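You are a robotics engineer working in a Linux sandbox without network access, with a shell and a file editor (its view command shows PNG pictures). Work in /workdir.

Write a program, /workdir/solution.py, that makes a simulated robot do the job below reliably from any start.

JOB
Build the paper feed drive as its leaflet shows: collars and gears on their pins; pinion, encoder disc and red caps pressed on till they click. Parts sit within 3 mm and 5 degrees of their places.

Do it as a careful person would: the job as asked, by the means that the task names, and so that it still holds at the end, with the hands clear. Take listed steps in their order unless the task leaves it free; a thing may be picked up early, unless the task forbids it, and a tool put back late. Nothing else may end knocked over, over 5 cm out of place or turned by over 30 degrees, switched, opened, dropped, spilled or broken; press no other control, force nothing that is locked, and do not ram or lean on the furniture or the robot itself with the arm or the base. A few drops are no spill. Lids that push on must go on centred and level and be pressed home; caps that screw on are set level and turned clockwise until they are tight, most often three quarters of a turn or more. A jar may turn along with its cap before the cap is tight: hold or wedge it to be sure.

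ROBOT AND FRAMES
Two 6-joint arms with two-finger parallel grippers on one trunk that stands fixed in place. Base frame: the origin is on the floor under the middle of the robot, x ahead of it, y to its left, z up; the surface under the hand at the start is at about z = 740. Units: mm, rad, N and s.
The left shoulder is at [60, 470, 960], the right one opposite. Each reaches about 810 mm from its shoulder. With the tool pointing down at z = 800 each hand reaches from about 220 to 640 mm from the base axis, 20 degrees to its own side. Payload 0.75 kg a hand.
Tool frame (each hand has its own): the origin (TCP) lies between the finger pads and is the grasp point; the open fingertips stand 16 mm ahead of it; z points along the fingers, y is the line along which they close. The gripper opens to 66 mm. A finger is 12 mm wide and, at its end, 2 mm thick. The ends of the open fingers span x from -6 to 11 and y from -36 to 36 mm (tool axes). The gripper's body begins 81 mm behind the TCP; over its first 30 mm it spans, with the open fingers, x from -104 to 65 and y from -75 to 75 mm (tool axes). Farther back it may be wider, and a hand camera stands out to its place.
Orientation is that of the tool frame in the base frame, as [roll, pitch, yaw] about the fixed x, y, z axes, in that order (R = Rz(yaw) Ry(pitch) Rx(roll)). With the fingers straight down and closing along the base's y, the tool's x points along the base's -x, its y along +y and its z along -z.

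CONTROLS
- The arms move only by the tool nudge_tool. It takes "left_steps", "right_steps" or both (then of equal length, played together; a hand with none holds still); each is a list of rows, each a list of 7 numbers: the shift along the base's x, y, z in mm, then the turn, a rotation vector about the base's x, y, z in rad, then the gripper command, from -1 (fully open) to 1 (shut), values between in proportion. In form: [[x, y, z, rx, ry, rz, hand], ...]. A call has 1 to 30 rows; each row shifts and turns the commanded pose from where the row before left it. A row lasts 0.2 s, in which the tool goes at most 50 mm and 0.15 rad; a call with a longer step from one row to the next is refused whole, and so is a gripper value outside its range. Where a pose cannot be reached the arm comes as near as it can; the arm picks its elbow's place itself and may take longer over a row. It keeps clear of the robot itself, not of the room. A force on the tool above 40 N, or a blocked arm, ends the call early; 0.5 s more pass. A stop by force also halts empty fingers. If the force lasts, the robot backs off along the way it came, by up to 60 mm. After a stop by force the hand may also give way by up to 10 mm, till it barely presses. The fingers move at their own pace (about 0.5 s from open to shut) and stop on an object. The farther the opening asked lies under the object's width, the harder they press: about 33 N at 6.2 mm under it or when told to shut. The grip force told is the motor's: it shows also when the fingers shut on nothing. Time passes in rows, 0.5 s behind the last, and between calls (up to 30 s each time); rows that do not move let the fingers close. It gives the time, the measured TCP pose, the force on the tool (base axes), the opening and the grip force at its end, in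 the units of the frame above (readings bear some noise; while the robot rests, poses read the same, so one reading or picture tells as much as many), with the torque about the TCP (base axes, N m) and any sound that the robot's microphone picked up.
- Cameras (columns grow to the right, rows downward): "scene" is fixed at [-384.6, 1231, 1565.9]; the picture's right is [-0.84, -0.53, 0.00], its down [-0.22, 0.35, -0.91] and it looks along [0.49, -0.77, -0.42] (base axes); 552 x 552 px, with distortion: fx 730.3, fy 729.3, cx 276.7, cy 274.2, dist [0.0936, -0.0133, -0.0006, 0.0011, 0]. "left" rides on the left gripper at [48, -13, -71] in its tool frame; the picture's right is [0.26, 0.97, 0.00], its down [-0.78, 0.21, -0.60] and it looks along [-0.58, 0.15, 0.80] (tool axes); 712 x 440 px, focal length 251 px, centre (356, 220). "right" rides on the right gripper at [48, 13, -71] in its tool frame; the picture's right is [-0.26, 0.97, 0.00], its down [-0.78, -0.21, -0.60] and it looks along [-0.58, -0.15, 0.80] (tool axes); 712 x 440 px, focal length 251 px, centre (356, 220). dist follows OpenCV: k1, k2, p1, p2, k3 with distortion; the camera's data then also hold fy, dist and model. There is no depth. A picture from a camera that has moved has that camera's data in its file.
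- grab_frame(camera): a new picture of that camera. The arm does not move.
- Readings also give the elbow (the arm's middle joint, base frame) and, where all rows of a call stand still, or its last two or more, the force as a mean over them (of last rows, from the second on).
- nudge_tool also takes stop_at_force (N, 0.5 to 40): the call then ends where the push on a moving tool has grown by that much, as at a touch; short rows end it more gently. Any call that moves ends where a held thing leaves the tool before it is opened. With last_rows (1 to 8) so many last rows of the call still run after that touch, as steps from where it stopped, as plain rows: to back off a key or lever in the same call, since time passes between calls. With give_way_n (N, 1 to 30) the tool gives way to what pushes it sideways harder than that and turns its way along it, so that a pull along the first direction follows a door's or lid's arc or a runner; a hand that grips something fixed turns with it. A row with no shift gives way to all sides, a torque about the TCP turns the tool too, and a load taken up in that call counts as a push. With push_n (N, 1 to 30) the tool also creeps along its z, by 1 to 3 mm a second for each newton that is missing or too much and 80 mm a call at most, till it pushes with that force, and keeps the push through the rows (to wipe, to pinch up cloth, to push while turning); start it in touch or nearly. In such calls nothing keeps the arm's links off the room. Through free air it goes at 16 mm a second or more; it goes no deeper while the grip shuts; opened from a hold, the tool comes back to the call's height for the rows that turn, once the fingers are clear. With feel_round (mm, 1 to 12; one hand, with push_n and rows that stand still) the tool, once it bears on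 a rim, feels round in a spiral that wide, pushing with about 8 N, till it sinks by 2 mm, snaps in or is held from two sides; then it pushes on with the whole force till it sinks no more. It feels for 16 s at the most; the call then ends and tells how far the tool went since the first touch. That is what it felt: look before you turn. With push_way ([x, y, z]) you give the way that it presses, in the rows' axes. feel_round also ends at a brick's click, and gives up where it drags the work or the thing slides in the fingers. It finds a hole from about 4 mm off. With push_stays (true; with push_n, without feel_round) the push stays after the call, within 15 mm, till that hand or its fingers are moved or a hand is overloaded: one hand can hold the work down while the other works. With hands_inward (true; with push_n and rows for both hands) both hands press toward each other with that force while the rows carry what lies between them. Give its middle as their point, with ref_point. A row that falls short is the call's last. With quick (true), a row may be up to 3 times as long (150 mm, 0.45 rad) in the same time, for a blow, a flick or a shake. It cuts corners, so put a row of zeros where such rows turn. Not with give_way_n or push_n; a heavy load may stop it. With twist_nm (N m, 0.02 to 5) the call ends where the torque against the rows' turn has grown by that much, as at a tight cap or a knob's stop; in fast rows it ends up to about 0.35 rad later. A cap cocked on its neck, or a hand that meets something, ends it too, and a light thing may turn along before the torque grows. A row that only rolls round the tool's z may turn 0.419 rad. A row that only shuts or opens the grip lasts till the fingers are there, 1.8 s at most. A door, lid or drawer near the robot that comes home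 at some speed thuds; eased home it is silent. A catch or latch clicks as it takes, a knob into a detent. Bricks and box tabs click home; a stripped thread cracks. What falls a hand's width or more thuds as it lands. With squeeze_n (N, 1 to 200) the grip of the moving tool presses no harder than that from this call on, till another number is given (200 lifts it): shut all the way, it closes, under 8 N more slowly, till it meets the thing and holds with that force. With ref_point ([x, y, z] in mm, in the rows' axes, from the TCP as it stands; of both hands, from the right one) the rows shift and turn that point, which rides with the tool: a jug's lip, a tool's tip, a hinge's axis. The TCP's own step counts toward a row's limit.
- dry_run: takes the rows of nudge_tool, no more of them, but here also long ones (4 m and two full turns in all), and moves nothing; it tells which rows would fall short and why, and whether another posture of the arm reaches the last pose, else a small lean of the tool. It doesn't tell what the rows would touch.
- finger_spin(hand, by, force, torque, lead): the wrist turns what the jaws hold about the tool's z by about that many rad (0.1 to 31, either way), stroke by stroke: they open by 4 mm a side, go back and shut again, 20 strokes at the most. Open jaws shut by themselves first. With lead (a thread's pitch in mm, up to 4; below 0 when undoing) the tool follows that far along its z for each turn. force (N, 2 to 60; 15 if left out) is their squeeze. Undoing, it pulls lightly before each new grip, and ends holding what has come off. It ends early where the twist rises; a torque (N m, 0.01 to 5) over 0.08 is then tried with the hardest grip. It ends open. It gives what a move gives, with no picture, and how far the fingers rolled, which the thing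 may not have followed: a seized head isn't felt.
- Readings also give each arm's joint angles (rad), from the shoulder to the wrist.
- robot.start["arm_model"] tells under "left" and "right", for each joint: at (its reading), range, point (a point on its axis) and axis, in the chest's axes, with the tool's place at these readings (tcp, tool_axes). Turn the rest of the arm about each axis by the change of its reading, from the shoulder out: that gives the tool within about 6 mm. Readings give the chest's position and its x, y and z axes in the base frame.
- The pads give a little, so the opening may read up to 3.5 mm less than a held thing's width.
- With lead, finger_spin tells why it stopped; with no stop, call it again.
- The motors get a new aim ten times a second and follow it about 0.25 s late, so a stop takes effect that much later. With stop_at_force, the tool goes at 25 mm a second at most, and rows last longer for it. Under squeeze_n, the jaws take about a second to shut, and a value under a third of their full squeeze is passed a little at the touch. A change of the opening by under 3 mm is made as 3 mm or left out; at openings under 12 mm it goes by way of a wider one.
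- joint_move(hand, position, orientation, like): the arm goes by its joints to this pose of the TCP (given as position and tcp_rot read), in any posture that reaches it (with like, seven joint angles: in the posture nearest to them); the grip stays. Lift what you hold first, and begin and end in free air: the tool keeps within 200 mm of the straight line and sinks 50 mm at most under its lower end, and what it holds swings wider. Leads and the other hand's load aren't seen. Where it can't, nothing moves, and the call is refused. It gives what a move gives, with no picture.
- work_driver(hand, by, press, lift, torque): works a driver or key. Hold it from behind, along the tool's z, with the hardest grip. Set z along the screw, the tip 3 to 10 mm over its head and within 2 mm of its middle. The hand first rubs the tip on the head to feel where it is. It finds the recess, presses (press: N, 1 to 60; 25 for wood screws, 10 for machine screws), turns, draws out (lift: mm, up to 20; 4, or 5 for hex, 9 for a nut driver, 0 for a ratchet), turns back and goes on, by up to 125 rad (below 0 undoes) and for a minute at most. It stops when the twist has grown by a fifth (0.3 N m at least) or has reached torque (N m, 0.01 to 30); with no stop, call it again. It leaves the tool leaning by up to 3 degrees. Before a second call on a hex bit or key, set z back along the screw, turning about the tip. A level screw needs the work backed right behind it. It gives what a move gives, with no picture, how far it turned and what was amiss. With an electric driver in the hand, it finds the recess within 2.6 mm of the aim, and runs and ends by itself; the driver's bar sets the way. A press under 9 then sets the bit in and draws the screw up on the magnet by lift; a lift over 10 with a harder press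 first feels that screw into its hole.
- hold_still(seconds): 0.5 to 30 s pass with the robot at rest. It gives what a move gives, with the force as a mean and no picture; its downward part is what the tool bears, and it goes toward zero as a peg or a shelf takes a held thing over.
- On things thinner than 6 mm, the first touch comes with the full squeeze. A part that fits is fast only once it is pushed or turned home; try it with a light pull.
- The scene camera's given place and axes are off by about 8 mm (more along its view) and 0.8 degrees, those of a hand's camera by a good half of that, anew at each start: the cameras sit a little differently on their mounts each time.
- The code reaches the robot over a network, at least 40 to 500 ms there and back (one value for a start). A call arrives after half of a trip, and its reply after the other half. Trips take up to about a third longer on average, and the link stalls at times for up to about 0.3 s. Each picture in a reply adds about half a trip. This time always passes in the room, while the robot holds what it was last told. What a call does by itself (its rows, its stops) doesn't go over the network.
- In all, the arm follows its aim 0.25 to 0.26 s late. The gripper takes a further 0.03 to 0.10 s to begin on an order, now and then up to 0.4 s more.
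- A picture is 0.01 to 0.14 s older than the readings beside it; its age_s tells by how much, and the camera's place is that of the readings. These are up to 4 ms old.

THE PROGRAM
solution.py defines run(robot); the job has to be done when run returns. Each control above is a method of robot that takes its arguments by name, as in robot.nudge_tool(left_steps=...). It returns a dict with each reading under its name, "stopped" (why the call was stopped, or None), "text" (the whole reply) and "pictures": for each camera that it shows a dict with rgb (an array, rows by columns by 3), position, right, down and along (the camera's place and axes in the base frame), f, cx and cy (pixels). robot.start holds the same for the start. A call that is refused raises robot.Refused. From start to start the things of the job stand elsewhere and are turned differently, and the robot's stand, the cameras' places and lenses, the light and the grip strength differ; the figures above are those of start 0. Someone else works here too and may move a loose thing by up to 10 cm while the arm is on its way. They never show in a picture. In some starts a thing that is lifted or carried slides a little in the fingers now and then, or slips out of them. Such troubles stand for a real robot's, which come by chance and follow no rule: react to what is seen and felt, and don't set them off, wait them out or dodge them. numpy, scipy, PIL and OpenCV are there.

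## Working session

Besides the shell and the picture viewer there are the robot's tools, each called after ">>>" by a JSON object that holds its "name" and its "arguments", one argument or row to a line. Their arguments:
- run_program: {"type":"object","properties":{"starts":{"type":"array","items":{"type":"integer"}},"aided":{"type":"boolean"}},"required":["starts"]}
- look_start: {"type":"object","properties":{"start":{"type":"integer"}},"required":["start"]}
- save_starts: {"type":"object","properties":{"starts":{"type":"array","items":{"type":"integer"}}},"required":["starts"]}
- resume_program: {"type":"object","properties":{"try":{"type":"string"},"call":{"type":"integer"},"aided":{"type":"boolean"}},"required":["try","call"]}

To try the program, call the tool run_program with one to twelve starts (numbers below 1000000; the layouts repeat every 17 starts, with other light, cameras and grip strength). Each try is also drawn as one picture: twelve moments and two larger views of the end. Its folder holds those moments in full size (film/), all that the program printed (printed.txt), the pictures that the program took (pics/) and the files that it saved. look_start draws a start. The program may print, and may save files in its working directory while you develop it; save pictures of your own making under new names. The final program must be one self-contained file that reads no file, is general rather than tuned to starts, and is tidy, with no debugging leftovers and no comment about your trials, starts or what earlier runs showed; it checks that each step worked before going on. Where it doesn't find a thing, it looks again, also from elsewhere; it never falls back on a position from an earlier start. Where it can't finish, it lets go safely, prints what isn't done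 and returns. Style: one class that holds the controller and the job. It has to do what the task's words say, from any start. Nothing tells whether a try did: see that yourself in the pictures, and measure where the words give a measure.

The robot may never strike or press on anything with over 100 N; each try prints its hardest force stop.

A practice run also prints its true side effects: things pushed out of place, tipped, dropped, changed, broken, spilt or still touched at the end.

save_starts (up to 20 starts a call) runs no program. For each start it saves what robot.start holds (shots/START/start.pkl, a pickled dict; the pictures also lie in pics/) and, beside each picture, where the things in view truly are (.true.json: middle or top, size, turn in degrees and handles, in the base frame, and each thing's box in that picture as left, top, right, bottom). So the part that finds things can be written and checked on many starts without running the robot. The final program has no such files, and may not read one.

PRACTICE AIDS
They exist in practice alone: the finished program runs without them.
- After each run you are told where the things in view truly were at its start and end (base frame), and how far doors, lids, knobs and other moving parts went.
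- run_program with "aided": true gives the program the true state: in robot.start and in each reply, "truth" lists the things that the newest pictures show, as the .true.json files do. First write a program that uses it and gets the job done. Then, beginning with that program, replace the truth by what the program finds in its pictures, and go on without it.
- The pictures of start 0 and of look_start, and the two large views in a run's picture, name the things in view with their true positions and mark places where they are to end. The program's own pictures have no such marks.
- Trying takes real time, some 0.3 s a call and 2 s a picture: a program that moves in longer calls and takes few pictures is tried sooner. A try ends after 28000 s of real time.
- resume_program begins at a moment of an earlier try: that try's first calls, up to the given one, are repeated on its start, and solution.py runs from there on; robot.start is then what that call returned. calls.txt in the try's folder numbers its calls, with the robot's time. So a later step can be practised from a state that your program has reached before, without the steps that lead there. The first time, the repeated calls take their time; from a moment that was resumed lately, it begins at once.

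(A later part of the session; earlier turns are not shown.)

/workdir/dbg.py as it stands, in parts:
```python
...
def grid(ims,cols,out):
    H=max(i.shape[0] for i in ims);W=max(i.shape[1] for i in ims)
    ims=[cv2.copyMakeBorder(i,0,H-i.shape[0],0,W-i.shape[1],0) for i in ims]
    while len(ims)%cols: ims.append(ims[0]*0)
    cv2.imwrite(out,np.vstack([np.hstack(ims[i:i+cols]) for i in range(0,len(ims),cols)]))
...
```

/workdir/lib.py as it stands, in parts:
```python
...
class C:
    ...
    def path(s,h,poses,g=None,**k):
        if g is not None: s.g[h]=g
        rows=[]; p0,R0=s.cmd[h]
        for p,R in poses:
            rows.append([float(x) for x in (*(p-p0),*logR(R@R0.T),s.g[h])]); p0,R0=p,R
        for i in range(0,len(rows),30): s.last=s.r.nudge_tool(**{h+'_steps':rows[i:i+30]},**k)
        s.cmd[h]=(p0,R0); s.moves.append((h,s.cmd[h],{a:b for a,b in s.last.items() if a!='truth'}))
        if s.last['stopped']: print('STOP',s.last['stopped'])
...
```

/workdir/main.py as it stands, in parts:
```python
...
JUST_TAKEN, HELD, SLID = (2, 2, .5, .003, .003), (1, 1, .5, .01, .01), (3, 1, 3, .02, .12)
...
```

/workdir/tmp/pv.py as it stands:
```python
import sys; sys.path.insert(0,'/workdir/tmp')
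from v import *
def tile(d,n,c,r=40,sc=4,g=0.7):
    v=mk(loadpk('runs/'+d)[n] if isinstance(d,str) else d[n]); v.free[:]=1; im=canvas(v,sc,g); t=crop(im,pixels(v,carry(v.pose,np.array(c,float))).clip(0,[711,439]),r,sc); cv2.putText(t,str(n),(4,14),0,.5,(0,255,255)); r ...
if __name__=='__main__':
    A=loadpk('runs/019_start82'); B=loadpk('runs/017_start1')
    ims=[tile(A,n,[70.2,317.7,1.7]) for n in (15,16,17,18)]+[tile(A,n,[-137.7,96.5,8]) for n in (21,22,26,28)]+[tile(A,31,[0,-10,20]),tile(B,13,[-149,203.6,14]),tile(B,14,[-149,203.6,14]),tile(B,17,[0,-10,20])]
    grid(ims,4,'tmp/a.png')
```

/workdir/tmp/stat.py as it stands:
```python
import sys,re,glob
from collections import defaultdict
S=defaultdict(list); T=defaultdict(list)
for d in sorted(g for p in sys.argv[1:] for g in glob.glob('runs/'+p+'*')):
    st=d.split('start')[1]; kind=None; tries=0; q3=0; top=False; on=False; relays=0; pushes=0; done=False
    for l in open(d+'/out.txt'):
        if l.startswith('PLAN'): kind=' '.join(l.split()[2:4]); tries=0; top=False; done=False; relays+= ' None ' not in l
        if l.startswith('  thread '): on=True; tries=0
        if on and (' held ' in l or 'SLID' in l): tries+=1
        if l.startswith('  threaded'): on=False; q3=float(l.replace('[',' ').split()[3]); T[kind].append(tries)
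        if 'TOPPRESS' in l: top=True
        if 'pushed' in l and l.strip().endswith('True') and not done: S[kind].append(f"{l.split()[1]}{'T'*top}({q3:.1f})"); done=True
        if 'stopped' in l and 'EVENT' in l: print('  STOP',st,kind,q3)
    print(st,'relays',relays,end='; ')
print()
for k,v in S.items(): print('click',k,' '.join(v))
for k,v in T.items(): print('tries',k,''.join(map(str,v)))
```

>>> {"name": "run_program", "arguments": {
  "starts": [1003,1004,1008,1009,1010,1012,1013,1014,1015,1016,1017,1019]
}}

```text
start 1003: the program ran to its end; ended at 1005 s after 538 calls; force stops 0; side effects: none; picture: runs/028_start1003/film.png
truly, at the start (base frame, mm): white gear middle [391.0, -246.0, 755.0], turned 90.0 degrees; black gear middle [466.0, -196.0, 755.0], turned 8.0 degrees; short collar middle [476.0, 147.0, 750.0], turned 32.0 degrees; cream gear middle [550.0, 160.0, 755.0], turned -90.0 degrees; tall collar middle [565.0, 290.0, 749.0], turned -122.0 degrees; orange gear middle [401.0, -157.0, 755.0], turned -95.0 degrees; grey gear middle [562.0, 235.0, 755.0], turned -90.0 degrees; short collar middle [407.0, 251.0, 750.0], turned -25.0 degrees; green gear middle [534.0, -292.0, 755.0], turned -18.0 degrees; tall collar middle [441.0, 178.0, 755.0], turned -19.0 degrees; motor pinion middle [511.0, 240.0, 755.0], turned 9.0 degrees; encoder disc middle [432.0, 100.0, 753.0], turned -83.0 degrees; retaining cap middle [542.0, -221.0, 752.0], turned 164.0 degrees; retaining cap middle [423.0, 216.0, 752.0], turned -16.0 degrees; retaining cap middle [467.0, 227.0, 752.0], turned -155.0 degrees; retaining cap middle [406.0, 164.0, 752.0], turned 38.0 degrees
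truly, at the end (base frame, mm): white gear middle [512.0, -3.0, 765.0], turned 138.0 degrees; black gear middle [530.0, 29.0, 774.0], turned 51.0 degrees; cream gear middle [517.0, 64.0, 783.0], turned -99.0 degrees; tall collar middle [517.0, 64.0, 765.0], turned 134.0 degrees; orange gear middle [513.0, -55.0, 765.0], turned -74.0 degrees; grey gear middle [527.0, -79.0, 774.0], turned -168.0 degrees; green gear middle [515.0, -113.0, 783.0], turned 14.0 degrees; tall collar middle [515.0, -113.0, 765.0], turned -60.0 degrees; motor pinion middle [524.0, -31.0, 765.0], turned -72.0 degrees; encoder disc middle [524.0, -31.0, 781.0], turned -90.0 degrees; retaining cap middle [527.0, -79.0, 790.0], turned -173.0 degrees; retaining cap middle [517.0, 64.0, 799.0], turned -48.0 degrees; retaining cap middle [530.0, 28.0, 790.0], turned 158.0 degrees; retaining cap middle [515.0, -113.0, 799.0], turned 4.0 degrees; retaining cap middle [511.0, -3.0, 781.0], turned 162.0 degrees; retaining cap middle [513.0, -55.0, 781.0], turned -178.0 degrees
END 1004.7 18

start 1004: the program ran to its end; ended at 851 s after 494 calls; force stops 0; side effects: none; picture: runs/028_start1004/film.png
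truly, at the start (base frame, mm): white gear middle [413.0, -242.0, 755.0], turned -151.0 degrees; black gear middle [537.0, -146.0, 755.0], turned -157.0 degrees; short collar middle [424.0, 289.0, 750.0], turned 28.0 degrees; cream gear middle [550.0, 210.0, 755.0], turned -90.0 degrees; tall collar middle [376.0, 57.0, 755.0], turned 80.0 degrees; orange gear middle [428.0, -177.0, 755.0], turned -91.0 degrees; grey gear middle [562.0, 285.0, 755.0], turned -90.0 degrees; short collar middle [392.0, 96.0, 750.0], turned 151.0 degrees; green gear middle [569.0, -245.0, 755.0], turned -59.0 degrees; tall collar middle [434.0, 345.0, 749.0], turned 168.0 degrees; motor pinion middle [376.0, 232.0, 755.0], turned -118.0 degrees; encoder disc middle [378.0, 294.0, 753.0], turned -128.0 degrees; retaining cap middle [439.0, 123.0, 752.0], turned -113.0 degrees; retaining cap middle [382.0, -121.0, 752.0], turned -170.0 degrees; retaining cap middle [421.0, 234.0, 752.0], turned 38.0 degrees; retaining cap middle [387.0, -10.0, 752.0], turned -73.0 degrees
truly, at the end (base frame, mm): white gear middle [511.0, 49.0, 765.0], turned -111.0 degrees; black gear middle [530.0, 80.0, 774.0], turned -112.0 degrees; cream gear middle [517.0, 115.0, 783.0], turned -108.0 degrees; tall collar middle [515.0, -62.0, 765.0], turned 70.0 degrees; orange gear middle [513.0, -3.0, 765.0], turned -61.0 degrees; grey gear middle [527.0, -28.0, 774.0], turned -145.0 degrees; green gear middle [515.0, -62.0, 783.0], turned -34.0 degrees; tall collar middle [517.0, 114.0, 765.0], turned 66.0 degrees; encoder disc middle [524.0, 21.0, 781.0], turned 173.0 degrees; retaining cap middle [515.0, -62.0, 799.0], turned -149.0 degrees; retaining cap middle [527.0, -28.0, 790.0], turned -148.0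 degrees; retaining cap middle [517.0, 115.0, 799.0], turned 13.0 degrees; retaining cap middle [513.0, -3.0, 781.0], turned -71.0 degrees; retaining cap middle [511.0, 48.0, 781.0], turned -124.0 degrees; retaining cap middle [530.0, 80.0, 790.0], turned 93.0 degrees; waste ink beaker middle [670.0, -415.0, 778.0], turned -90.0 degrees
END 851.4 18

start 1008: the program ran to its end; ended at 855 s after 483 calls; force stops 0; side effects: none; picture: runs/028_start1008/film.png
truly, at the start (base frame, mm): white gear middle [489.0, -219.0, 755.0], turned 125.0 degrees; black gear middle [420.0, -210.0, 755.0], turned -90.0 degrees; short collar middle [501.0, 294.0, 744.0], turned 14.0 degrees; cream gear middle [500.0, 160.0, 755.0], turned -90.0 degrees; tall collar middle [460.0, 228.0, 755.0], turned -102.0 degrees; orange gear middle [475.0, -289.0, 755.0], turned 50.0 degrees; grey gear middle [512.0, 235.0, 755.0], turned -90.0 degrees; short collar middle [329.0, 187.0, 750.0], turned 118.0 degrees; green gear middle [339.0, -259.0, 755.0], turned 86.0 degrees; tall collar middle [324.0, -35.0, 755.0], turned -1.0 degrees; motor pinion middle [377.0, 258.0, 755.0], turned 35.0 degrees; encoder disc middle [361.0, 117.0, 753.0], turned -113.0 degrees; retaining cap middle [439.0, 287.0, 746.0], turned -25.0 degrees; retaining cap middle [328.0, 51.0, 752.0], turned 86.0 degrees; retaining cap middle [346.0, 220.0, 752.0], turned -121.0 degrees; retaining cap middle [382.0, 185.0, 752.0], turned -29.0 degrees
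truly, at the end (base frame, mm): white gear middle [462.0, -2.0, 765.0], turned 158.0 degrees; black gear middle [480.0, 29.0, 774.0], turned -38.0 degrees; cream gear middle [467.0, 65.0, 783.0], turned -107.0 degrees; orange gear middle [463.0, -53.0, 765.0], turned 94.0 degrees; grey gear middle [478.0, -78.0, 774.0], turned -145.0 degrees; green gear middle [465.0, -112.0, 783.0], turned 159.0 degrees; motor pinion middle [474.0, -30.0, 765.0], turned -33.0 degrees; encoder disc middle [474.0, -30.0, 781.0], turned 169.0 degrees; retaining cap middle [467.0, 65.0, 799.0], turned -154.0 degrees; retaining cap middle [465.0, -112.0, 799.0], turned 57.0 degrees; retaining cap middle [462.0, -2.0, 781.0], turned 162.0 degrees; retaining cap middle [463.0, -54.0, 781.0], turned -81.0 degrees; retaining cap middle [480.0, 29.0, 790.0], turned 138.0 degrees; retaining cap middle [477.0, -78.0, 790.0], turned -135.0 degrees; waste ink beaker middle [620.0, -465.0, 778.0], turned -90.0 degrees; funnel middle [625.0, -265.0, 769.0], turned -70.0 degrees
END 855.4 18

start 1009: the program ran to its end; ended at 892 s after 444 calls; force stops 0; side effects: none; picture: runs/028_start1009/film.png
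truly, at the start (base frame, mm): white gear middle [507.0, -155.0, 755.0], turned -90.0 degrees; black gear middle [360.0, -227.0, 755.0], turned 128.0 degrees; short collar middle [570.0, 339.0, 744.0], turned 97.0 degrees; cream gear middle [500.0, 210.0, 755.0], turned -90.0 degrees; tall collar middle [357.0, 270.0, 755.0], turned -139.0 degrees; orange gear middle [350.0, -137.0, 755.0], turned -3.0 degrees; grey gear middle [472.0, 288.0, 755.0], turned -100.0 degrees; short collar middle [393.0, 156.0, 750.0], turned 27.0 degrees; green gear middle [507.0, -238.0, 755.0], turned -90.0 degrees; tall collar middle [319.0, 175.0, 755.0], turned 60.0 degrees; motor pinion middle [392.0, 111.0, 755.0], turned 169.0 degrees; encoder disc middle [402.0, 200.0, 753.0], turned 53.0 degrees; retaining cap middle [334.0, 11.0, 752.0], turned -17.0 degrees; retaining cap middle [320.0, 270.0, 752.0], turned -30.0 degrees; retaining cap middle [390.0, 28.0, 752.0], turned 111.0 degrees; retaining cap middle [413.0, -125.0, 752.0], turned -29.0 degrees
truly, at the end (base frame, mm): white gear middle [462.0, 48.0, 765.0], turned -58.0 degrees; black gear middle [480.0, 80.0, 774.0], turned -145.0 degrees; cream gear middle [467.0, 114.0, 783.0], turned -115.0 degrees; tall collar middle [465.0, -63.0, 765.0], turned 130.0 degrees; orange gear middle [464.0, -3.0, 765.0], turned 34.0 degrees; grey gear middle [477.0, -28.0, 774.0], turned -163.0 degrees; green gear middle [465.0, -62.0, 783.0], turned -57.0 degrees; encoder disc middle [474.0, 20.0, 781.0], turned 13.0 degrees; retaining cap middle [461.0, 48.0, 781.0], turned 6.0 degrees; retaining cap middle [467.0, 114.0, 799.0], turned 129.0 degrees; retaining cap middle [463.0, -4.0, 781.0], turned 104.0 degrees;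 retaining cap middle [480.0, 79.0, 790.0], turned 7.0 degrees; retaining cap middle [465.0, -63.0, 799.0], turned -94.0 degrees; retaining cap middle [477.0, -28.0, 790.0], turned -179.0 degrees; waste ink beaker middle [620.0, -415.0, 778.0], turned -90.0 degrees; printer plug middle [650.0, -553.0, 778.0], turned -90.0 degrees
t=62 the motor pinion is no longer where it was
END 892.2 18

start 1010: the program ran to its end; ended at 813 s after 465 calls; force stops 0; side effects: none; picture: runs/028_start1010/film.png
truly, at the start (base frame, mm): white gear middle [441.0, -112.0, 755.0], turned 115.0 degrees; black gear middle [370.0, -110.0, 755.0], turned -90.0 degrees; short collar middle [334.0, 260.0, 750.0], turned -43.0 degrees; cream gear middle [450.0, 260.0, 755.0], turned -90.0 degrees; tall collar middle [480.0, 393.0, 749.0], turned 121.0 degrees; orange gear middle [325.0, -199.0, 755.0], turned -163.0 degrees; grey gear middle [462.0, 335.0, 755.0], turned -90.0 degrees; short collar middle [342.0, 154.0, 750.0], turned 27.0 degrees; green gear middle [433.0, -207.0, 755.0], turned -50.0 degrees; tall collar middle [358.0, 393.0, 749.0], turned -32.0 degrees; motor pinion middle [285.0, 274.0, 755.0], turned -12.0 degrees; encoder disc middle [305.0, 210.0, 753.0], turned -93.0 degrees; retaining cap middle [279.0, 364.0, 752.0], turned 155.0 degrees; retaining cap middle [370.0, -170.0, 752.0], turned -9.0 degrees; retaining cap middle [273.0, -167.0, 752.0], turned -28.0 degrees; retaining cap middle [339.0, -18.0, 752.0], turned 85.0 degrees
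truly, at the end (base frame, mm): white gear middle [412.0, 98.0, 765.0], turned 142.0 degrees; black gear middle [430.0, 129.0, 774.0], turned -49.0 degrees; cream gear middle [417.0, 165.0, 783.0], turned -116.0 degrees; tall collar middle [415.0, -13.0, 765.0], turned 7.0 degrees; orange gear middle [413.0, 46.0, 765.0], turned -76.0 degrees; grey gear middle [427.0, 21.0, 774.0], turned -152.0 degrees; green gear middle [415.0, -12.0, 783.0], turned -9.0 degrees; tall collar middle [417.0, 165.0, 765.0], turned -116.0 degrees; motor pinion middle [424.0, 70.0, 765.0], turned -126.0 degrees; encoder disc middle [424.0, 70.0, 781.0], turned 179.0 degrees; retaining cap middle [411.0, 98.0, 781.0], turned 45.0 degrees; retaining cap middle [430.0, 129.0, 790.0], turned 20.0 degrees; retaining cap middle [427.0, 22.0, 790.0], turned 68.0 degrees; retaining cap middle [415.0, -12.0, 799.0], turned -162.0 degrees; retaining cap middle [413.0, 46.0, 781.0], turned 102.0 degrees; retaining cap middle [417.0, 165.0, 799.0], turned -76.0 degrees
END 813.4 18

start 1012: the program ran to its end; ended at 1016 s after 514 calls; force stops 0; side effects: none; picture: runs/028_start1012/film.png
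truly, at the start (base frame, mm): white gear middle [607.0, -105.0, 755.0], turned -90.0 degrees; black gear middle [520.0, -110.0, 755.0], turned -90.0 degrees; short collar middle [442.0, 387.0, 744.0], turned -144.0 degrees; cream gear middle [600.0, 260.0, 755.0], turned -90.0 degrees; tall collar middle [469.0, 240.0, 755.0], turned 118.0 degrees; orange gear middle [512.0, -188.0, 755.0], turned 141.0 degrees; grey gear middle [549.0, 342.0, 755.0], turned 33.0 degrees; short collar middle [668.0, 343.0, 744.0], turned -154.0 degrees; green gear middle [607.0, -188.0, 755.0], turned -90.0 degrees; tall collar middle [430.0, 286.0, 755.0], turned 37.0 degrees; motor pinion middle [454.0, 73.0, 755.0], turned 156.0 degrees; encoder disc middle [466.0, 191.0, 753.0], turned -4.0 degrees; retaining cap middle [498.0, 304.0, 752.0], turned -139.0 degrees; retaining cap middle [459.0, -29.0, 752.0], turned 31.0 degrees; retaining cap middle [467.0, -70.0, 752.0], turned 7.0 degrees; retaining cap middle [488.0, -24.0, 752.0], turned 92.0 degrees
truly, at the end (base frame, mm): white gear middle [562.0, 98.0, 765.0], turned -62.0 degrees; black gear middle [580.0, 129.0, 774.0], turned -55.0 degrees; cream gear middle [566.0, 165.0, 783.0], turned -100.0 degrees; tall collar middle [564.0, -12.0, 765.0], turned 74.0 degrees; orange gear middle [563.0, 47.0, 765.0], turned 177.0 degrees; grey gear middle [577.0, 22.0, 774.0], turned -24.0 degrees; green gear middle [565.0, -13.0, 783.0], turned -60.0 degrees; tall collar middle [567.0, 164.0, 765.0], turned 10.0 degrees; motor pinion middle [574.0, 70.0, 765.0], turned 117.0 degrees; encoder disc middle [574.0, 70.0, 781.0], turned -37.0 degrees; retaining cap middle [580.0, 129.0, 790.0], turned 175.0 degrees; retaining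 cap middle [563.0, 46.0, 781.0], turned 30.0 degrees; retaining cap middle [577.0, 22.0, 790.0], turned 13.0 degrees; retaining cap middle [561.0, 98.0, 781.0], turned 102.0 degrees; retaining cap middle [567.0, 165.0, 799.0], turned -99.0 degrees; retaining cap middle [565.0, -12.0, 799.0], turned -41.0 degrees
END 1016.3 18

start 1013: the program ran to its end; ended at 807 s after 463 calls; force stops 0; side effects: none; picture: runs/028_start1013/film.png
truly, at the start (base frame, mm): white gear middle [507.0, -155.0, 755.0], turned -90.0 degrees; black gear middle [384.0, -160.0, 755.0], turned -94.0 degrees; short collar middle [324.0, 313.0, 750.0], turned -151.0 degrees; cream gear middle [389.0, 214.0, 755.0], turned -91.0 degrees; tall collar middle [569.0, 299.0, 749.0], turned -14.0 degrees; orange gear middle [365.0, -262.0, 755.0], turned 74.0 degrees; grey gear middle [512.0, 285.0, 755.0], turned -90.0 degrees; short collar middle [336.0, 54.0, 750.0], turned 42.0 degrees; green gear middle [529.0, -238.0, 755.0], turned -120.0 degrees; tall collar middle [322.0, 151.0, 755.0], turned 40.0 degrees; motor pinion middle [389.0, -87.0, 755.0], turned 42.0 degrees; encoder disc middle [383.0, 25.0, 753.0], turned 78.0 degrees; retaining cap middle [413.0, 277.0, 752.0], turned -104.0 degrees; retaining cap middle [366.0, 147.0, 752.0], turned -91.0 degrees; retaining cap middle [332.0, -33.0, 752.0], turned 93.0 degrees; retaining cap middle [432.0, -247.0, 752.0], turned -11.0 degrees
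truly, at the end (base frame, mm): white gear middle [462.0, 48.0, 765.0], turned -57.0 degrees; black gear middle [479.0, 80.0, 774.0], turned -18.0 degrees; cream gear middle [467.0, 115.0, 783.0], turned -109.0 degrees; tall collar middle [467.0, 115.0, 765.0], turned -21.0 degrees; orange gear middle [463.0, -4.0, 765.0], turned 133.0 degrees; grey gear middle [478.0, -28.0, 774.0], turned -145.0 degrees; green gear middle [465.0, -62.0, 783.0], turned -87.0 degrees; tall collar middle [465.0, -62.0, 765.0], turned 157.0 degrees; motor pinion middle [474.0, 20.0, 765.0], turned 34.0 degrees; encoder disc middle [474.0, 20.0, 781.0], turned 70.0 degrees; retaining cap middle [461.0, 48.0, 781.0], turned -163.0 degrees; retaining cap middle [480.0, 80.0, 790.0], turned -157.0 degrees; retaining cap middle [465.0, -62.0, 799.0], turned 63.0 degrees; retaining cap middle [477.0, -28.0, 790.0], turned 39.0 degrees; retaining cap middle [463.0, -3.0, 781.0], turned 56.0 degrees; retaining cap middle [467.0, 115.0, 799.0], turned -47.0 degrees
t=192 the short collar is no longer where it was
END 806.9 18

start 1014: the program ran to its end; ended at 1114 s after 556 calls; force stops 0; side effects: none; picture: runs/028_start1014/film.png
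truly, at the start (base frame, mm): white gear middle [435.0, -151.0, 755.0], turned -136.0 degrees; black gear middle [528.0, -233.0, 755.0], turned -171.0 degrees; short collar middle [504.0, 154.0, 750.0], turned -15.0 degrees; cream gear middle [600.0, 160.0, 755.0], turned -90.0 degrees; tall collar middle [468.0, 344.0, 749.0], turned -142.0 degrees; orange gear middle [619.0, -316.0, 755.0], turned -131.0 degrees; grey gear middle [612.0, 235.0, 755.0], turned -90.0 degrees; short collar middle [435.0, 221.0, 750.0], turned -177.0 degrees; green gear middle [436.0, -300.0, 755.0], turned -172.0 degrees; tall collar middle [571.0, 231.0, 755.0], turned -10.0 degrees; motor pinion middle [478.0, 199.0, 755.0], turned 177.0 degrees; encoder disc middle [530.0, 198.0, 753.0], turned 23.0 degrees; retaining cap middle [498.0, -120.0, 752.0], turned 90.0 degrees; retaining cap middle [493.0, -15.0, 752.0], turned -179.0 degrees; retaining cap middle [602.0, -263.0, 752.0], turned -92.0 degrees; retaining cap middle [420.0, -39.0, 752.0], turned -100.0 degrees
truly, at the end (base frame, mm): white gear middle [561.0, -3.0, 765.0], turned -111.0 degrees; cream gear middle [566.0, 64.0, 783.0], turned -106.0 degrees; tall collar middle [565.0, -113.0, 765.0], turned 145.0 degrees; orange gear middle [563.0, -55.0, 765.0], turned -91.0 degrees; grey gear middle [577.0, -79.0, 774.0], turned -88.0 degrees; green gear middle [565.0, -113.0, 783.0], turned -137.0 degrees; encoder disc middle [574.0, -31.0, 781.0], turned 1.0 degrees; retaining cap middle [565.0, -113.0, 799.0], turned 96.0 degrees; retaining cap middle [563.0, -55.0, 781.0], turned -177.0 degrees; retaining cap middle [577.0, -79.0, 790.0], turned -59.0 degrees; blue job board middle [532.0, -30.0, 747.0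], turned -90.0 degrees
END 1113.7 18

start 1015: the program ran to its end; ended at 1003 s after 505 calls; force stops 0; side effects: none; picture: runs/028_start1015/film.png
truly, at the start (base frame, mm): white gear middle [607.0, -105.0, 755.0], turned -90.0 degrees; black gear middle [514.0, -127.0, 755.0], turned 5.0 degrees; short collar middle [419.0, 315.0, 750.0], turned -97.0 degrees; cream gear middle [600.0, 260.0, 755.0], turned -90.0 degrees; tall collar middle [502.0, 391.0, 749.0], turned 87.0 degrees; orange gear middle [458.0, -17.0, 755.0], turned 23.0 degrees; grey gear middle [612.0, 335.0, 755.0], turned -90.0 degrees; short collar middle [482.0, 361.0, 750.0], turned 37.0 degrees; green gear middle [624.0, -200.0, 755.0], turned -136.0 degrees; tall collar middle [478.0, 313.0, 755.0], turned -64.0 degrees; motor pinion middle [467.0, 119.0, 755.0], turned -33.0 degrees; encoder disc middle [443.0, 236.0, 753.0], turned 129.0 degrees; retaining cap middle [464.0, 32.0, 752.0], turned -148.0 degrees; retaining cap middle [420.0, 98.0, 752.0], turned -46.0 degrees; retaining cap middle [600.0, 395.0, 746.0], turned 63.0 degrees; retaining cap middle [496.0, 34.0, 752.0], turned 175.0 degrees
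truly, at the end (base frame, mm): white gear middle [561.0, 99.0, 765.0], turned -67.0 degrees; black gear middle [579.0, 130.0, 774.0], turned 48.0 degrees; cream gear middle [567.0, 165.0, 783.0], turned -100.0 degrees; tall collar middle [567.0, 165.0, 765.0], turned -8.0 degrees; orange gear middle [564.0, 47.0, 765.0], turned 33.0 degrees; grey gear middle [577.0, 22.0, 774.0], turned -132.0 degrees; green gear middle [565.0, -13.0, 783.0], turned -110.0 degrees; tall collar middle [565.0, -12.0, 765.0], turned -117.0 degrees; encoder disc middle [574.0, 70.0, 781.0], turned 84.0 degrees; retaining cap middle [561.0, 98.0, 781.0], turned -140.0 degrees; retaining cap middle [580.0, 130.0, 790.0], turned -60.0 degrees; retaining cap middle [567.0, 165.0, 799.0], turned -44.0 degrees; retaining cap middle [563.0, 47.0, 781.0], turned 163.0 degrees; retaining cap middle [565.0, -12.0, 799.0], turned 131.0 degrees; retaining cap middle [577.0, 22.0, 790.0], turned 18.0 degrees; waste ink beaker middle [720.0, -365.0, 778.0], turned -90.0 degrees
t=73 the motor pinion is no longer where it was
END 1003.3 18

start 1016: the program ran to its end; ended at 872 s after 498 calls; force stops 0; side effects: none; picture: runs/028_start1016/film.png
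truly, at the start (base frame, mm): white gear middle [313.0, -77.0, 755.0], turned -92.0 degrees; black gear middle [370.0, -160.0, 755.0], turned -90.0 degrees; short collar middle [411.0, 308.0, 750.0], turned 158.0 degrees; cream gear middle [450.0, 210.0, 755.0], turned -90.0 degrees; tall collar middle [517.0, 257.0, 749.0], turned 47.0 degrees; orange gear middle [289.0, -176.0, 755.0], turned -62.0 degrees; grey gear middle [462.0, 285.0, 755.0], turned -90.0 degrees; short collar middle [289.0, 303.0, 750.0], turned -133.0 degrees; green gear middle [457.0, -238.0, 755.0], turned -90.0 degrees; tall collar middle [346.0, 64.0, 755.0], turned -137.0 degrees; motor pinion middle [372.0, 190.0, 755.0], turned -90.0 degrees; encoder disc middle [300.0, 220.0, 753.0], turned 96.0 degrees; retaining cap middle [291.0, 175.0, 752.0], turned 29.0 degrees; retaining cap middle [327.0, 150.0, 752.0], turned 162.0 degrees; retaining cap middle [279.0, 337.0, 746.0], turned -109.0 degrees; retaining cap middle [336.0, -253.0, 752.0], turned 50.0 degrees
truly, at the end (base frame, mm): white gear middle [412.0, 48.0, 765.0], turned 3.0 degrees; black gear middle [430.0, 80.0, 774.0], turned -12.0 degrees; cream gear middle [417.0, 115.0, 783.0], turned -117.0 degrees; orange gear middle [414.0, -4.0, 765.0], turned 42.0 degrees; grey gear middle [427.0, -28.0, 774.0], turned -141.0 degrees; green gear middle [415.0, -63.0, 783.0], turned -49.0 degrees; tall collar middle [415.0, -63.0, 765.0], turned 141.0 degrees; motor pinion middle [424.0, 20.0, 765.0], turned -135.0 degrees; encoder disc middle [424.0, 20.0, 781.0], turned -24.0 degrees; retaining cap middle [415.0, -62.0, 799.0], turned -52.0 degrees; retaining cap middle [430.0, 80.0, 790.0], turned 87.0 degrees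; retaining cap middle [417.0, 115.0, 799.0], turned 124.0 degrees; retaining cap middle [427.0, -28.0, 790.0], turned 114.0 degrees; retaining cap middle [413.0, -3.0, 781.0], turned 33.0 degrees; retaining cap middle [412.0, 48.0, 781.0], turned -135.0 degrees; waste ink beaker middle [570.0, -415.0, 778.0], turned -90.0 degrees
t=216 the short collar is no longer where it was
END 871.6 18

start 1017: the program ran to its end; ended at 1078 s after 544 calls; force stops 0; side effects: none; picture: runs/028_start1017/film.png
truly, at the start (base frame, mm): white gear middle [609.0, -200.0, 755.0], turned 91.0 degrees; black gear middle [603.0, -113.0, 755.0], turned 76.0 degrees; short collar middle [476.0, 255.0, 750.0], turned 149.0 degrees; cream gear middle [525.0, 310.0, 755.0], turned 96.0 degrees; tall collar middle [551.0, 256.0, 755.0], turned -108.0 degrees; orange gear middle [538.0, -157.0, 755.0], turned -170.0 degrees; grey gear middle [612.0, 335.0, 755.0], turned -90.0 degrees; short collar middle [478.0, 104.0, 750.0], turned 49.0 degrees; green gear middle [442.0, -172.0, 755.0], turned -48.0 degrees; tall collar middle [429.0, 132.0, 755.0], turned 174.0 degrees; motor pinion middle [646.0, 397.0, 747.0], turned -40.0 degrees; encoder disc middle [431.0, 255.0, 753.0], turned -40.0 degrees; retaining cap middle [475.0, 209.0, 752.0], turned 19.0 degrees; retaining cap middle [430.0, 15.0, 752.0], turned -9.0 degrees; retaining cap middle [444.0, 336.0, 752.0], turned 78.0 degrees; retaining cap middle [434.0, -33.0, 752.0], turned -37.0 degrees
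truly, at the end (base frame, mm): white gear middle [562.0, 98.0, 765.0], turned 126.0 degrees; black gear middle [579.0, 130.0, 774.0], turned 115.0 degrees; cream gear middle [567.0, 165.0, 783.0], turned 70.0 degrees; orange gear middle [563.0, 46.0, 765.0], turned -146.0 degrees; grey gear middle [578.0, 22.0, 774.0], turned -139.0 degrees; green gear middle [565.0, -12.0, 783.0], turned -10.0 degrees; tall collar middle [565.0, -13.0, 765.0], turned 144.0 degrees; encoder disc middle [574.0, 71.0, 781.0], turned -89.0 degrees; retaining cap middle [565.0, -12.0, 799.0], turned -27.0 degrees; retaining cap middle [561.0, 98.0, 781.0], turned 2.0 degrees; retaining cap middle [567.0, 165.0, 799.0], turned 39.0 degrees; retaining cap middle [563.0, 47.0, 781.0], turned -32.0 degrees; retaining cap middle [577.0, 22.0, 790.0], turned -127.0 degrees; retaining cap middle [580.0, 130.0, 790.0], turned -163.0 degrees; waste ink beaker middle [720.0, -365.0, 778.0], turned -90.0 degrees; blue job board middle [532.0, 70.0, 747.0], turned -90.0 degrees
t=493 the tall collar is no longer where it was
END 1077.8 18

start 1019: the program ran to its end; ended at 797 s after 447 calls; force stops 0; side effects: none; picture: runs/028_start1019/film.png
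truly, at the start (base frame, mm): white gear middle [463.0, -149.0, 755.0], turned 98.0 degrees; black gear middle [305.0, -158.0, 755.0], turned -115.0 degrees; short collar middle [353.0, 382.0, 750.0], turned 24.0 degrees; cream gear middle [450.0, 310.0, 755.0], turned -90.0 degrees; tall collar middle [361.0, 442.0, 749.0], turned -71.0 degrees; orange gear middle [308.0, -39.0, 755.0], turned -66.0 degrees; grey gear middle [446.0, 403.0, 755.0], turned 17.0 degrees; short collar middle [280.0, 252.0, 750.0], turned 156.0 degrees; green gear middle [397.0, -92.0, 755.0], turned -7.0 degrees; tall collar middle [283.0, 394.0, 755.0], turned -38.0 degrees; motor pinion middle [277.0, 162.0, 755.0], turned -133.0 degrees; encoder disc middle [327.0, 284.0, 753.0], turned 114.0 degrees; retaining cap middle [270.0, 310.0, 752.0], turned -171.0 degrees; retaining cap middle [288.0, 56.0, 752.0], turned 75.0 degrees; retaining cap middle [269.0, 204.0, 752.0], turned -131.0 degrees; retaining cap middle [314.0, -91.0, 752.0], turned -50.0 degrees
truly, at the end (base frame, mm): white gear middle [411.0, 148.0, 765.0], turned 143.0 degrees; black gear middle [430.0, 180.0, 774.0], turned -55.0 degrees; cream gear middle [417.0, 215.0, 783.0], turned -110.0 degrees; orange gear middle [413.0, 96.0, 765.0], turned -4.0 degrees; grey gear middle [427.0, 72.0, 774.0], turned -50.0 degrees; green gear middle [415.0, 37.0, 783.0], turned 1.0 degrees; tall collar middle [415.0, 37.0, 765.0], turned -143.0 degrees; encoder disc middle [424.0, 120.0, 781.0], turned 45.0 degrees; retaining cap middle [415.0, 38.0, 799.0], turned -29.0 degrees; retaining cap middle [427.0, 72.0, 790.0], turned -19.0 degrees; retaining cap middle [417.0, 215.0, 799.0], turned 64.0 degrees; retaining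 cap middle [412.0, 148.0, 781.0], turned -6.0 degrees; retaining cap middle [413.0, 97.0, 781.0], turned 157.0 degrees; retaining cap middle [430.0, 180.0, 790.0], turned 80.0 degrees; waste ink beaker middle [570.0, -315.0, 778.0], turned -90.0 degrees; drive frame middle [424.0, 130.0, 773.0], turned -90.0 degrees
END 796.5 18
```

```bash
cd /workdir && for f in core parts main; do cp $f.py old/${f}7.py; done; python3 tmp/stat.py 028; grep -c TOPPRESS runs/028*/out.txt | sed 's/runs.028_start//;s/.out.txt//' | tr '\n' ' '; grep -H "SLID\|BIGMISS\|EVENT" runs/028*/out.txt | grep -v "heard: snap" | cut -c1-200 | head -40
```

```text
1003 relays 4; 1004 relays 1; 1008 relays 2; 1009 relays 0; 1010 relays 0; 1012 relays 4; 1013 relays 2; 1014 relays 6; 1015 relays 3; 1016 relays 1; 1017 relays 5; 1019 relays 1; 
click motor pinion 11T(1.0) 11T(1.1) 11T(1.1) 11T(1.1) 11T(1.5) 9T(1.0) 9T(1.3) 9T(0.9) 11T(1.0) 9T(1.3) 9T(1.1) 9T(1.7)
click retaining cap 7(1.3) 10(1.2) 10(1.0) 10(1.1) 10(1.3) 10(1.5) 7(1.4) 7(1.0) 10(1.2) 10(1.3) 7(1.1) 10(1.4) 7(1.5) 10(0.9) 7(1.2) 10(1.4) 2.5(1.4) 7(1.6) 10(1.6) 7(1.2) 7(1.1) 10(0.9) 7(1.3) 7(1.4) 7(1.9) 7(1.5) 13(1.8) 10(1.8) 10(1.3) 10(1.5) 10(1.4) 7(1.0) 10(1.2) 7(1.2) 10(1.0) 10(1.0) 7(1.6) 10(1.2) 10(1.5) 7(1.5) 10(1.3) 10(1.1) 7(1.0) 7(1.0) 7(1.0) 7(0.8) 10(1.1) 7(1.2) 7(1.4) 7(1.0) 7(1.2) 10(1.2) 7(1.0) 2.5(1.0) 7(1.8) 7(1.4) 10(1.5) 10(1.7) 7(1.4) 10(1.7) 7(1.4) 10(0.9) 10(1.1) 7(1.2) 7(0.9) 10(0.8) 10(2.0) 10(1.8) 7(1.9) 7(1.9) 7(1.6) 7(1.6)
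click encoder disc 9T(1.1) 11T(1.1) 11T(1.1) 9T(1.3) 11T(1.7) 11T(1.0) 11T(1.3) 9T(1.0) 11T(1.0) 9T(1.5) 11T(1.0) 11T(1.7)
tries motor pinion 111112112211
tries orange gear 112131111111
tries white gear 121111111111
tries short collar 311212111111111111111111
tries tall collar 111111111111111111111111
tries grey gear 121111111111
tries black gear 111111111121
tries green gear 111111111111
tries cream gear 121111111111
tries retaining cap 111311111311111111111111111311111111111111111121111111161111111111111111
tries encoder disc 241111111111
1003:2 1004:2 1008:2 1009:2 1010:2 1012:2 1013:2 1014:2 1015:2 1016:2 1017:2 1019:2 runs/028_start1004/out.txt:    SLID 13.0 0.53 [ 0.56 -0.4  -3.14] [0.05 3.53] at [ 0.94  0.49 15.46]
runs/028_start1014/out.txt:      BIGMISS l 60 [ 0.63 -1.11  5.89] [-3.41 -5.63 -0.86]
```

View /workdir/runs/028_start1014/film.png

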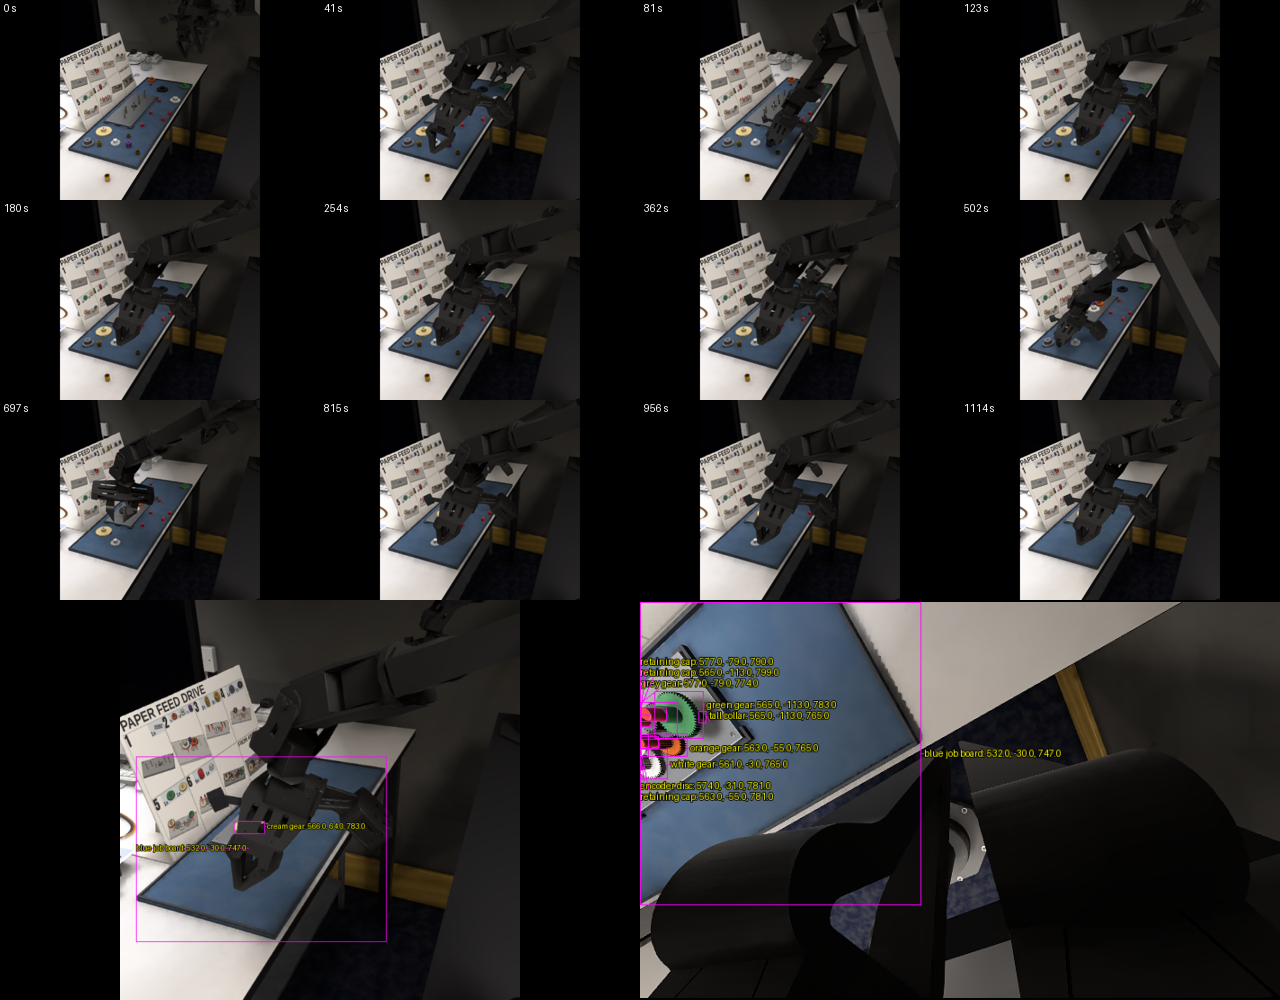

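```bash
cd /workdir && grep -c "heard: snap" runs/028*/out.txt | sed 's/runs.028_start//;s/.out.txt//' | tr '\n' ' '; echo; grep -h EVENT runs/028*/out.txt | sort | uniq -c | sort -rn | head; cat > tmp/last.py <<'E'
import sys; sys.path.insert(0,'/workdir/tmp')
from pv import *
ims=[]
for d in sorted(glob.glob('runs/'+sys.argv[1]+'_*')):
    f=sorted(glob.glob(d+'/pics/*.png'))[-1]; im=cv2.imread(f); im=cv2.resize(im,None,fx=.62,fy=.62,interpolation=cv2.INTER_AREA)
    cv2.putText(im,d.split('start')[1],(4,14),0,.5,(0,255,255)); ims.append(im)
grid(ims,3,'tmp/a.png')
E
ls runs/028_start1014/pics | wc -l; python3 tmp/last.py 028; python3 - <<'E'
import glob,re,numpy as np
np.set_printoptions(precision=2,suppress=True,linewidth=170)
R=[]
for d in sorted(glob.glob('/workdir/runs/02[3478]_*')):
    prev=None
    for l in open(d+'/out.txt'):
        if l.startswith('PLAN'): prev=None; kind=l.split()[2:4]; k=0
        if l.startswith(('    held','    SLID')):
            x=[float(a) for a in re.findall(r'-?\d+\.?\d*(?:e-?\d+)?',l)]; k+=1
            if k==2: R.append((d[14:],kind,prev[1],x[1],x[2:5],x[5:7],x[0]-prev[0]))
            prev=x
A=np.array([[r[3]-r[2],*r[4],*r[5],r[6]] for r in R]); print(len(A)); print(np.percentile(A,[0,1,5,50,95,99,100],axis=0))
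for r in R:
    if r[3]-r[2]<-0.2 or abs(r[4][2])>.8 or np.hypot(*r[4][:2])>1.3: print(r)
E
```

```text
1003:8 1004:8 1008:8 1009:8 1010:8 1012:8 1013:8 1014:8 1015:8 1016:8 1017:8 1019:8 
     96    | EVENT ['heard: snap']
284
798
[[-0.41 -0.7  -0.8  -0.29 -0.13 -0.16 -0.5 ]
 [-0.33 -0.47 -0.36 -0.2  -0.1  -0.09 -0.3 ]
 [-0.25 -0.26 -0.2  -0.12 -0.08 -0.05  0.  ]
 [-0.04 -0.02  0.01  0.    0.    0.    0.  ]
 [ 0.13  0.17  0.28  0.09  0.09  0.1   0.  ]
 [ 0.23  0.43  0.44  0.12  0.14  0.17  0.  ]
 [ 0.37  0.63  0.68  0.26  0.2   0.2   0.3 ]]
('023_start100', ['encoder', 'disc'], 0.73, 0.47, [-0.47, -0.35, -0.05], [-0.02, -0.0], 0.0)
('023_start101', ['white', 'gear'], 0.65, 0.43, [-0.09, -0.19, 0.0], [0.01, 0.01], 0.0)
('023_start102', ['motor', 'pinion'], 0.88, 0.55, [-0.02, 0.15, 0.02], [0.01, 0.0], 0.0)
('023_start102', ['white', 'gear'], 0.68, 0.45, [-0.02, -0.23, 0.04], [0.05, -0.01], -0.10000000000000142)
('023_start102', ['short', 'collar'], 0.71, 0.41, [0.21, 0.05, -0.01], [-0.02, 0.01], 0.0)
('023_start104', ['motor', 'pinion'], 0.84, 0.55, [0.17, -0.06, 0.0], [0.04, 0.0], 0.0)
('023_start104', ['cream', 'gear'], 0.74, 0.53, [-0.17, -0.06, -0.07], [0.02, 0.19], 0.0)
('023_start104', ['encoder', 'disc'], 0.64, 0.37, [-0.65, -0.26, -0.02], [-0.0, -0.02], 0.0)
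('023_start105', ['white', 'gear'], 0.68, 0.46, [-0.21, 0.1, 0.06], [-0.05, 0.04], 0.0)
('023_start105', ['encoder', 'disc'], 0.85, 0.56, [-0.1, 0.04, 0.01], [-0.06, -0.06], 0.0)
('023_start106', ['motor', 'pinion'], 0.89, 0.64, [0.12, 0.14, 0.03], [0.08, -0.02], 0.0)
('023_start106', ['white', 'gear'], 0.8, 0.48, [0.18, 0.24, -0.03], [0.03, 0.02], 0.0)
('023_start106', ['retaining', 'cap'], 0.91, 0.71, [-0.04, 0.2, -0.01], [-0.01, 0.0], 0.0)
('023_start106', ['encoder', 'disc'], 0.78, 0.52, [-0.02, -0.07, 0.01], [-0.01, 0.01], 0.0)
('024_start108', ['encoder', 'disc'], 0.72, 0.46, [0.04, 0.03, -0.05], [0.05, -0.01], 0.0)
('024_start109', ['white', 'gear'], 0.79, 0.54, [-0.04, 0.01, 0.01], [0.01, -0.05], 0.0)
('024_start109', ['retaining', 'cap'], 0.92, 0.71, [-0.27, -0.0, 0.02], [0.0, -0.0], 0.0)
('024_start109', ['retaining', 'cap'], 0.98, 0.77, [-0.19, -0.05, 0.01], [0.0, -0.0], 0.0)
('024_start109', ['encoder', 'disc'], 0.84, 0.46, [-0.47, -0.26, -0.0], [-0.0, -0.03], 0.0)
('024_start110', ['white', 'gear'], 0.7, 0.43, [-0.0, -0.02, -0.03], [-0.01, 0.02], 0.0)
('024_start110', ['encoder', 'disc'], 0.77, 0.51, [-0.09, -0.05, -0.03], [0.08, 0.01], 0.0)
('024_start111', ['encoder', 'disc'], 0.77, 0.37, [-0.25, -0.12, -0.02], [0.02, -0.01], 0.0)
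('024_start112', ['white', 'gear'], 0.82, 0.61, [0.01, 0.01, -0.02], [0.06, 0.03], 0.0)
('024_start112', ['encoder', 'disc'], 0.83, 0.46, [-0.2, -0.19, -0.04], [0.01, 0.03], 0.0)
('024_start114', ['retaining', 'cap'], 0.74, 0.48, [-0.33, 0.28, -0.0], [-0.0, -0.0], 0.0)
('024_start114', ['encoder', 'disc'], 0.79, 0.56, [-0.49, -0.24, -0.08], [0.01, 0.03], 0.0)
('024_start117', ['white', 'gear'], 0.77, 0.57, [0.03, 0.04, -0.02], [0.09, -0.0], 0.0)
('024_start119', ['motor', 'pinion'], 0.96, 0.67, [-0.04, 0.05, 0.05], [0.01, -0.01], 0.0)
('024_start119', ['white', 'gear'], 0.74, 0.53, [-0.07, 0.11, -0.04], [0.1, 0.02], 0.0)
('024_start119', ['encoder', 'disc'], 0.89, 0.48, [-0.33, 0.25, -0.05], [-0.03, 0.04], 0.0)
('024_start123', ['encoder', 'disc'], 0.83, 0.56, [-0.07, -0.17, -0.09], [0.03, 0.06], 0.0)
('027_start115', ['white', 'gear'], 0.84, 0.54, [-0.0, 0.0, -0.04], [0.06, 0.03], 0.0)
('027_start115', ['encoder', 'disc'], 0.86, 0.53, [0.12, 0.14, -0.07], [0.06, -0.0], 0.0)
('027_start118', ['white', 'gear'], 0.74, 0.47, [-0.05, 0.02, 0.01], [-0.0, 0.0], 0.0)
('027_start120', ['retaining', 'cap'], 0.94, 0.71, [-0.03, 0.15, -0.0], [-0.01, 0.01], 0.0)
('027_start121', ['white', 'gear'], 0.75, 0.52, [0.13, 0.01, 0.0], [0.0, 0.03], 0.0)
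('027_start121', ['encoder', 'disc'], 0.81, 0.51, [-0.2, -0.19, -0.05], [0.02, 0.04], 0.0)
('027_start122', ['motor', 'pinion'], 0.87, 0.64, [-0.06, -0.04, 0.07], [0.08, -0.03], 0.0)
('027_start122', ['white', 'gear'], 0.73, 0.42, [0.02, 0.06, -0.05], [0.03, 0.03], 0.0)
('027_start124', ['white', 'gear'], 0.73, 0.52, [-0.06, 0.02, -0.06], [0.05, 0.05], 0.0)
('027_start124', ['retaining', 'cap'], 0.98, 0.74, [0.22, 0.29, -0.05], [-0.0, 0.01], -0.40000000000000036)
('027_start124', ['encoder', 'disc'], 0.85, 0.57, [-0.14, -0.01, -0.08], [0.01, -0.05], 0.0)
('027_start127', ['white', 'gear'], 0.82, 0.55, [0.01, -0.05, 0.03], [0.02, -0.03], 0.0)
('027_start127', ['encoder', 'disc'], 0.78, 0.5, [-0.31, -0.01, -0.03], [0.03, 0.02], 0.0)
('027_start130', ['white', 'gear'], 0.72, 0.4, [-0.08, -0.03, 0.02], [0.04, -0.04], 0.0)
('027_start133', ['motor', 'pinion'], 0.95, 0.65, [0.05, 0.05, 0.0], [-0.01, -0.03], 0.0)
('028_start1008', ['white', 'gear'], 0.77, 0.45, [0.0, -0.26, -0.01], [0.06, 0.04], 0.0)
('028_start1008', ['green', 'gear'], 0.69, 0.48, [-0.0, -0.34, -0.18], [-0.01, 0.03], 0.0)
('028_start1008', ['encoder', 'disc'], 0.85, 0.63, [-0.04, 0.13, -0.04], [0.06, -0.0], 0.0)
('028_start1009', ['orange', 'gear'], 0.78, 0.57, [0.01, 0.02, -0.06], [-0.03, 0.14], 0.0)
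('028_start1009', ['encoder', 'disc'], 0.79, 0.42, [0.01, 0.01, -0.04], [0.03, 0.0], 0.0)
('028_start1010', ['retaining', 'cap'], 0.97, 0.75, [-0.1, -0.08, 0.02], [0.0, -0.0], 0.0)
('028_start1010', ['encoder', 'disc'], 0.81, 0.47, [0.07, 0.01, -0.07], [0.05, -0.04], 0.0)
('028_start1012', ['encoder', 'disc'], 0.77, 0.48, [-0.15, -0.02, -0.03], [0.05, -0.03], 0.0)
('028_start1013', ['white', 'gear'], 0.8, 0.52, [-0.01, -0.02, -0.03], [0.01, 0.01], 0.0)
('028_start1013', ['retaining', 'cap'], 0.86, 0.65, [-0.11, 0.43, -0.02], [0.0, 0.01], -0.3000000000000007)
('028_start1013', ['encoder', 'disc'], 0.77, 0.47, [0.11, -0.0, -0.01], [0.01, -0.01], 0.0)
('028_start1014', ['white', 'gear'], 0.81, 0.55, [-0.07, -0.01, 0.03], [0.03, -0.04], 0.0)
('028_start1014', ['encoder', 'disc'], 0.8, 0.46, [0.08, -0.01, -0.0], [0.0, -0.01], 0.0)
('028_start1015', ['white', 'gear'], 0.72, 0.51, [-0.05, 0.02, -0.05], [0.0, 0.12], 0.0)
('028_start1016', ['white', 'gear'], 0.81, 0.52, [0.05, -0.04, 0.02], [0.0, -0.04], 0.0)
('028_start1016', ['retaining', 'cap'], 0.93, 0.69, [0.06, -0.16, -0.0], [0.0, 0.0], -0.29999999999999893)
('028_start1016', ['encoder', 'disc'], 0.86, 0.49, [-0.08, -0.05, 0.03], [-0.04, -0.07], -0.3000000000000007)
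('028_start1017', ['white', 'gear'], 0.74, 0.51, [0.08, -0.04, 0.0], [0.04, 0.05], 0.0)
('028_start1017', ['encoder', 'disc'], 0.77, 0.48, [-0.37, -0.22, -0.09], [0.0, 0.04], 0.0)
('028_start1019', ['white', 'gear'], 0.74, 0.51, [-0.07, 0.0, -0.01], [0.01, 0.04], 0.0)
('028_start1019', ['retaining', 'cap'], 0.93, 0.66, [-0.06, 0.33, 0.01], [-0.01, 0.0], 0.0)
('028_start1019', ['encoder', 'disc'], 0.82, 0.57, [-0.21, -0.12, -0.03], [-0.02, -0.01], 0.0)
```

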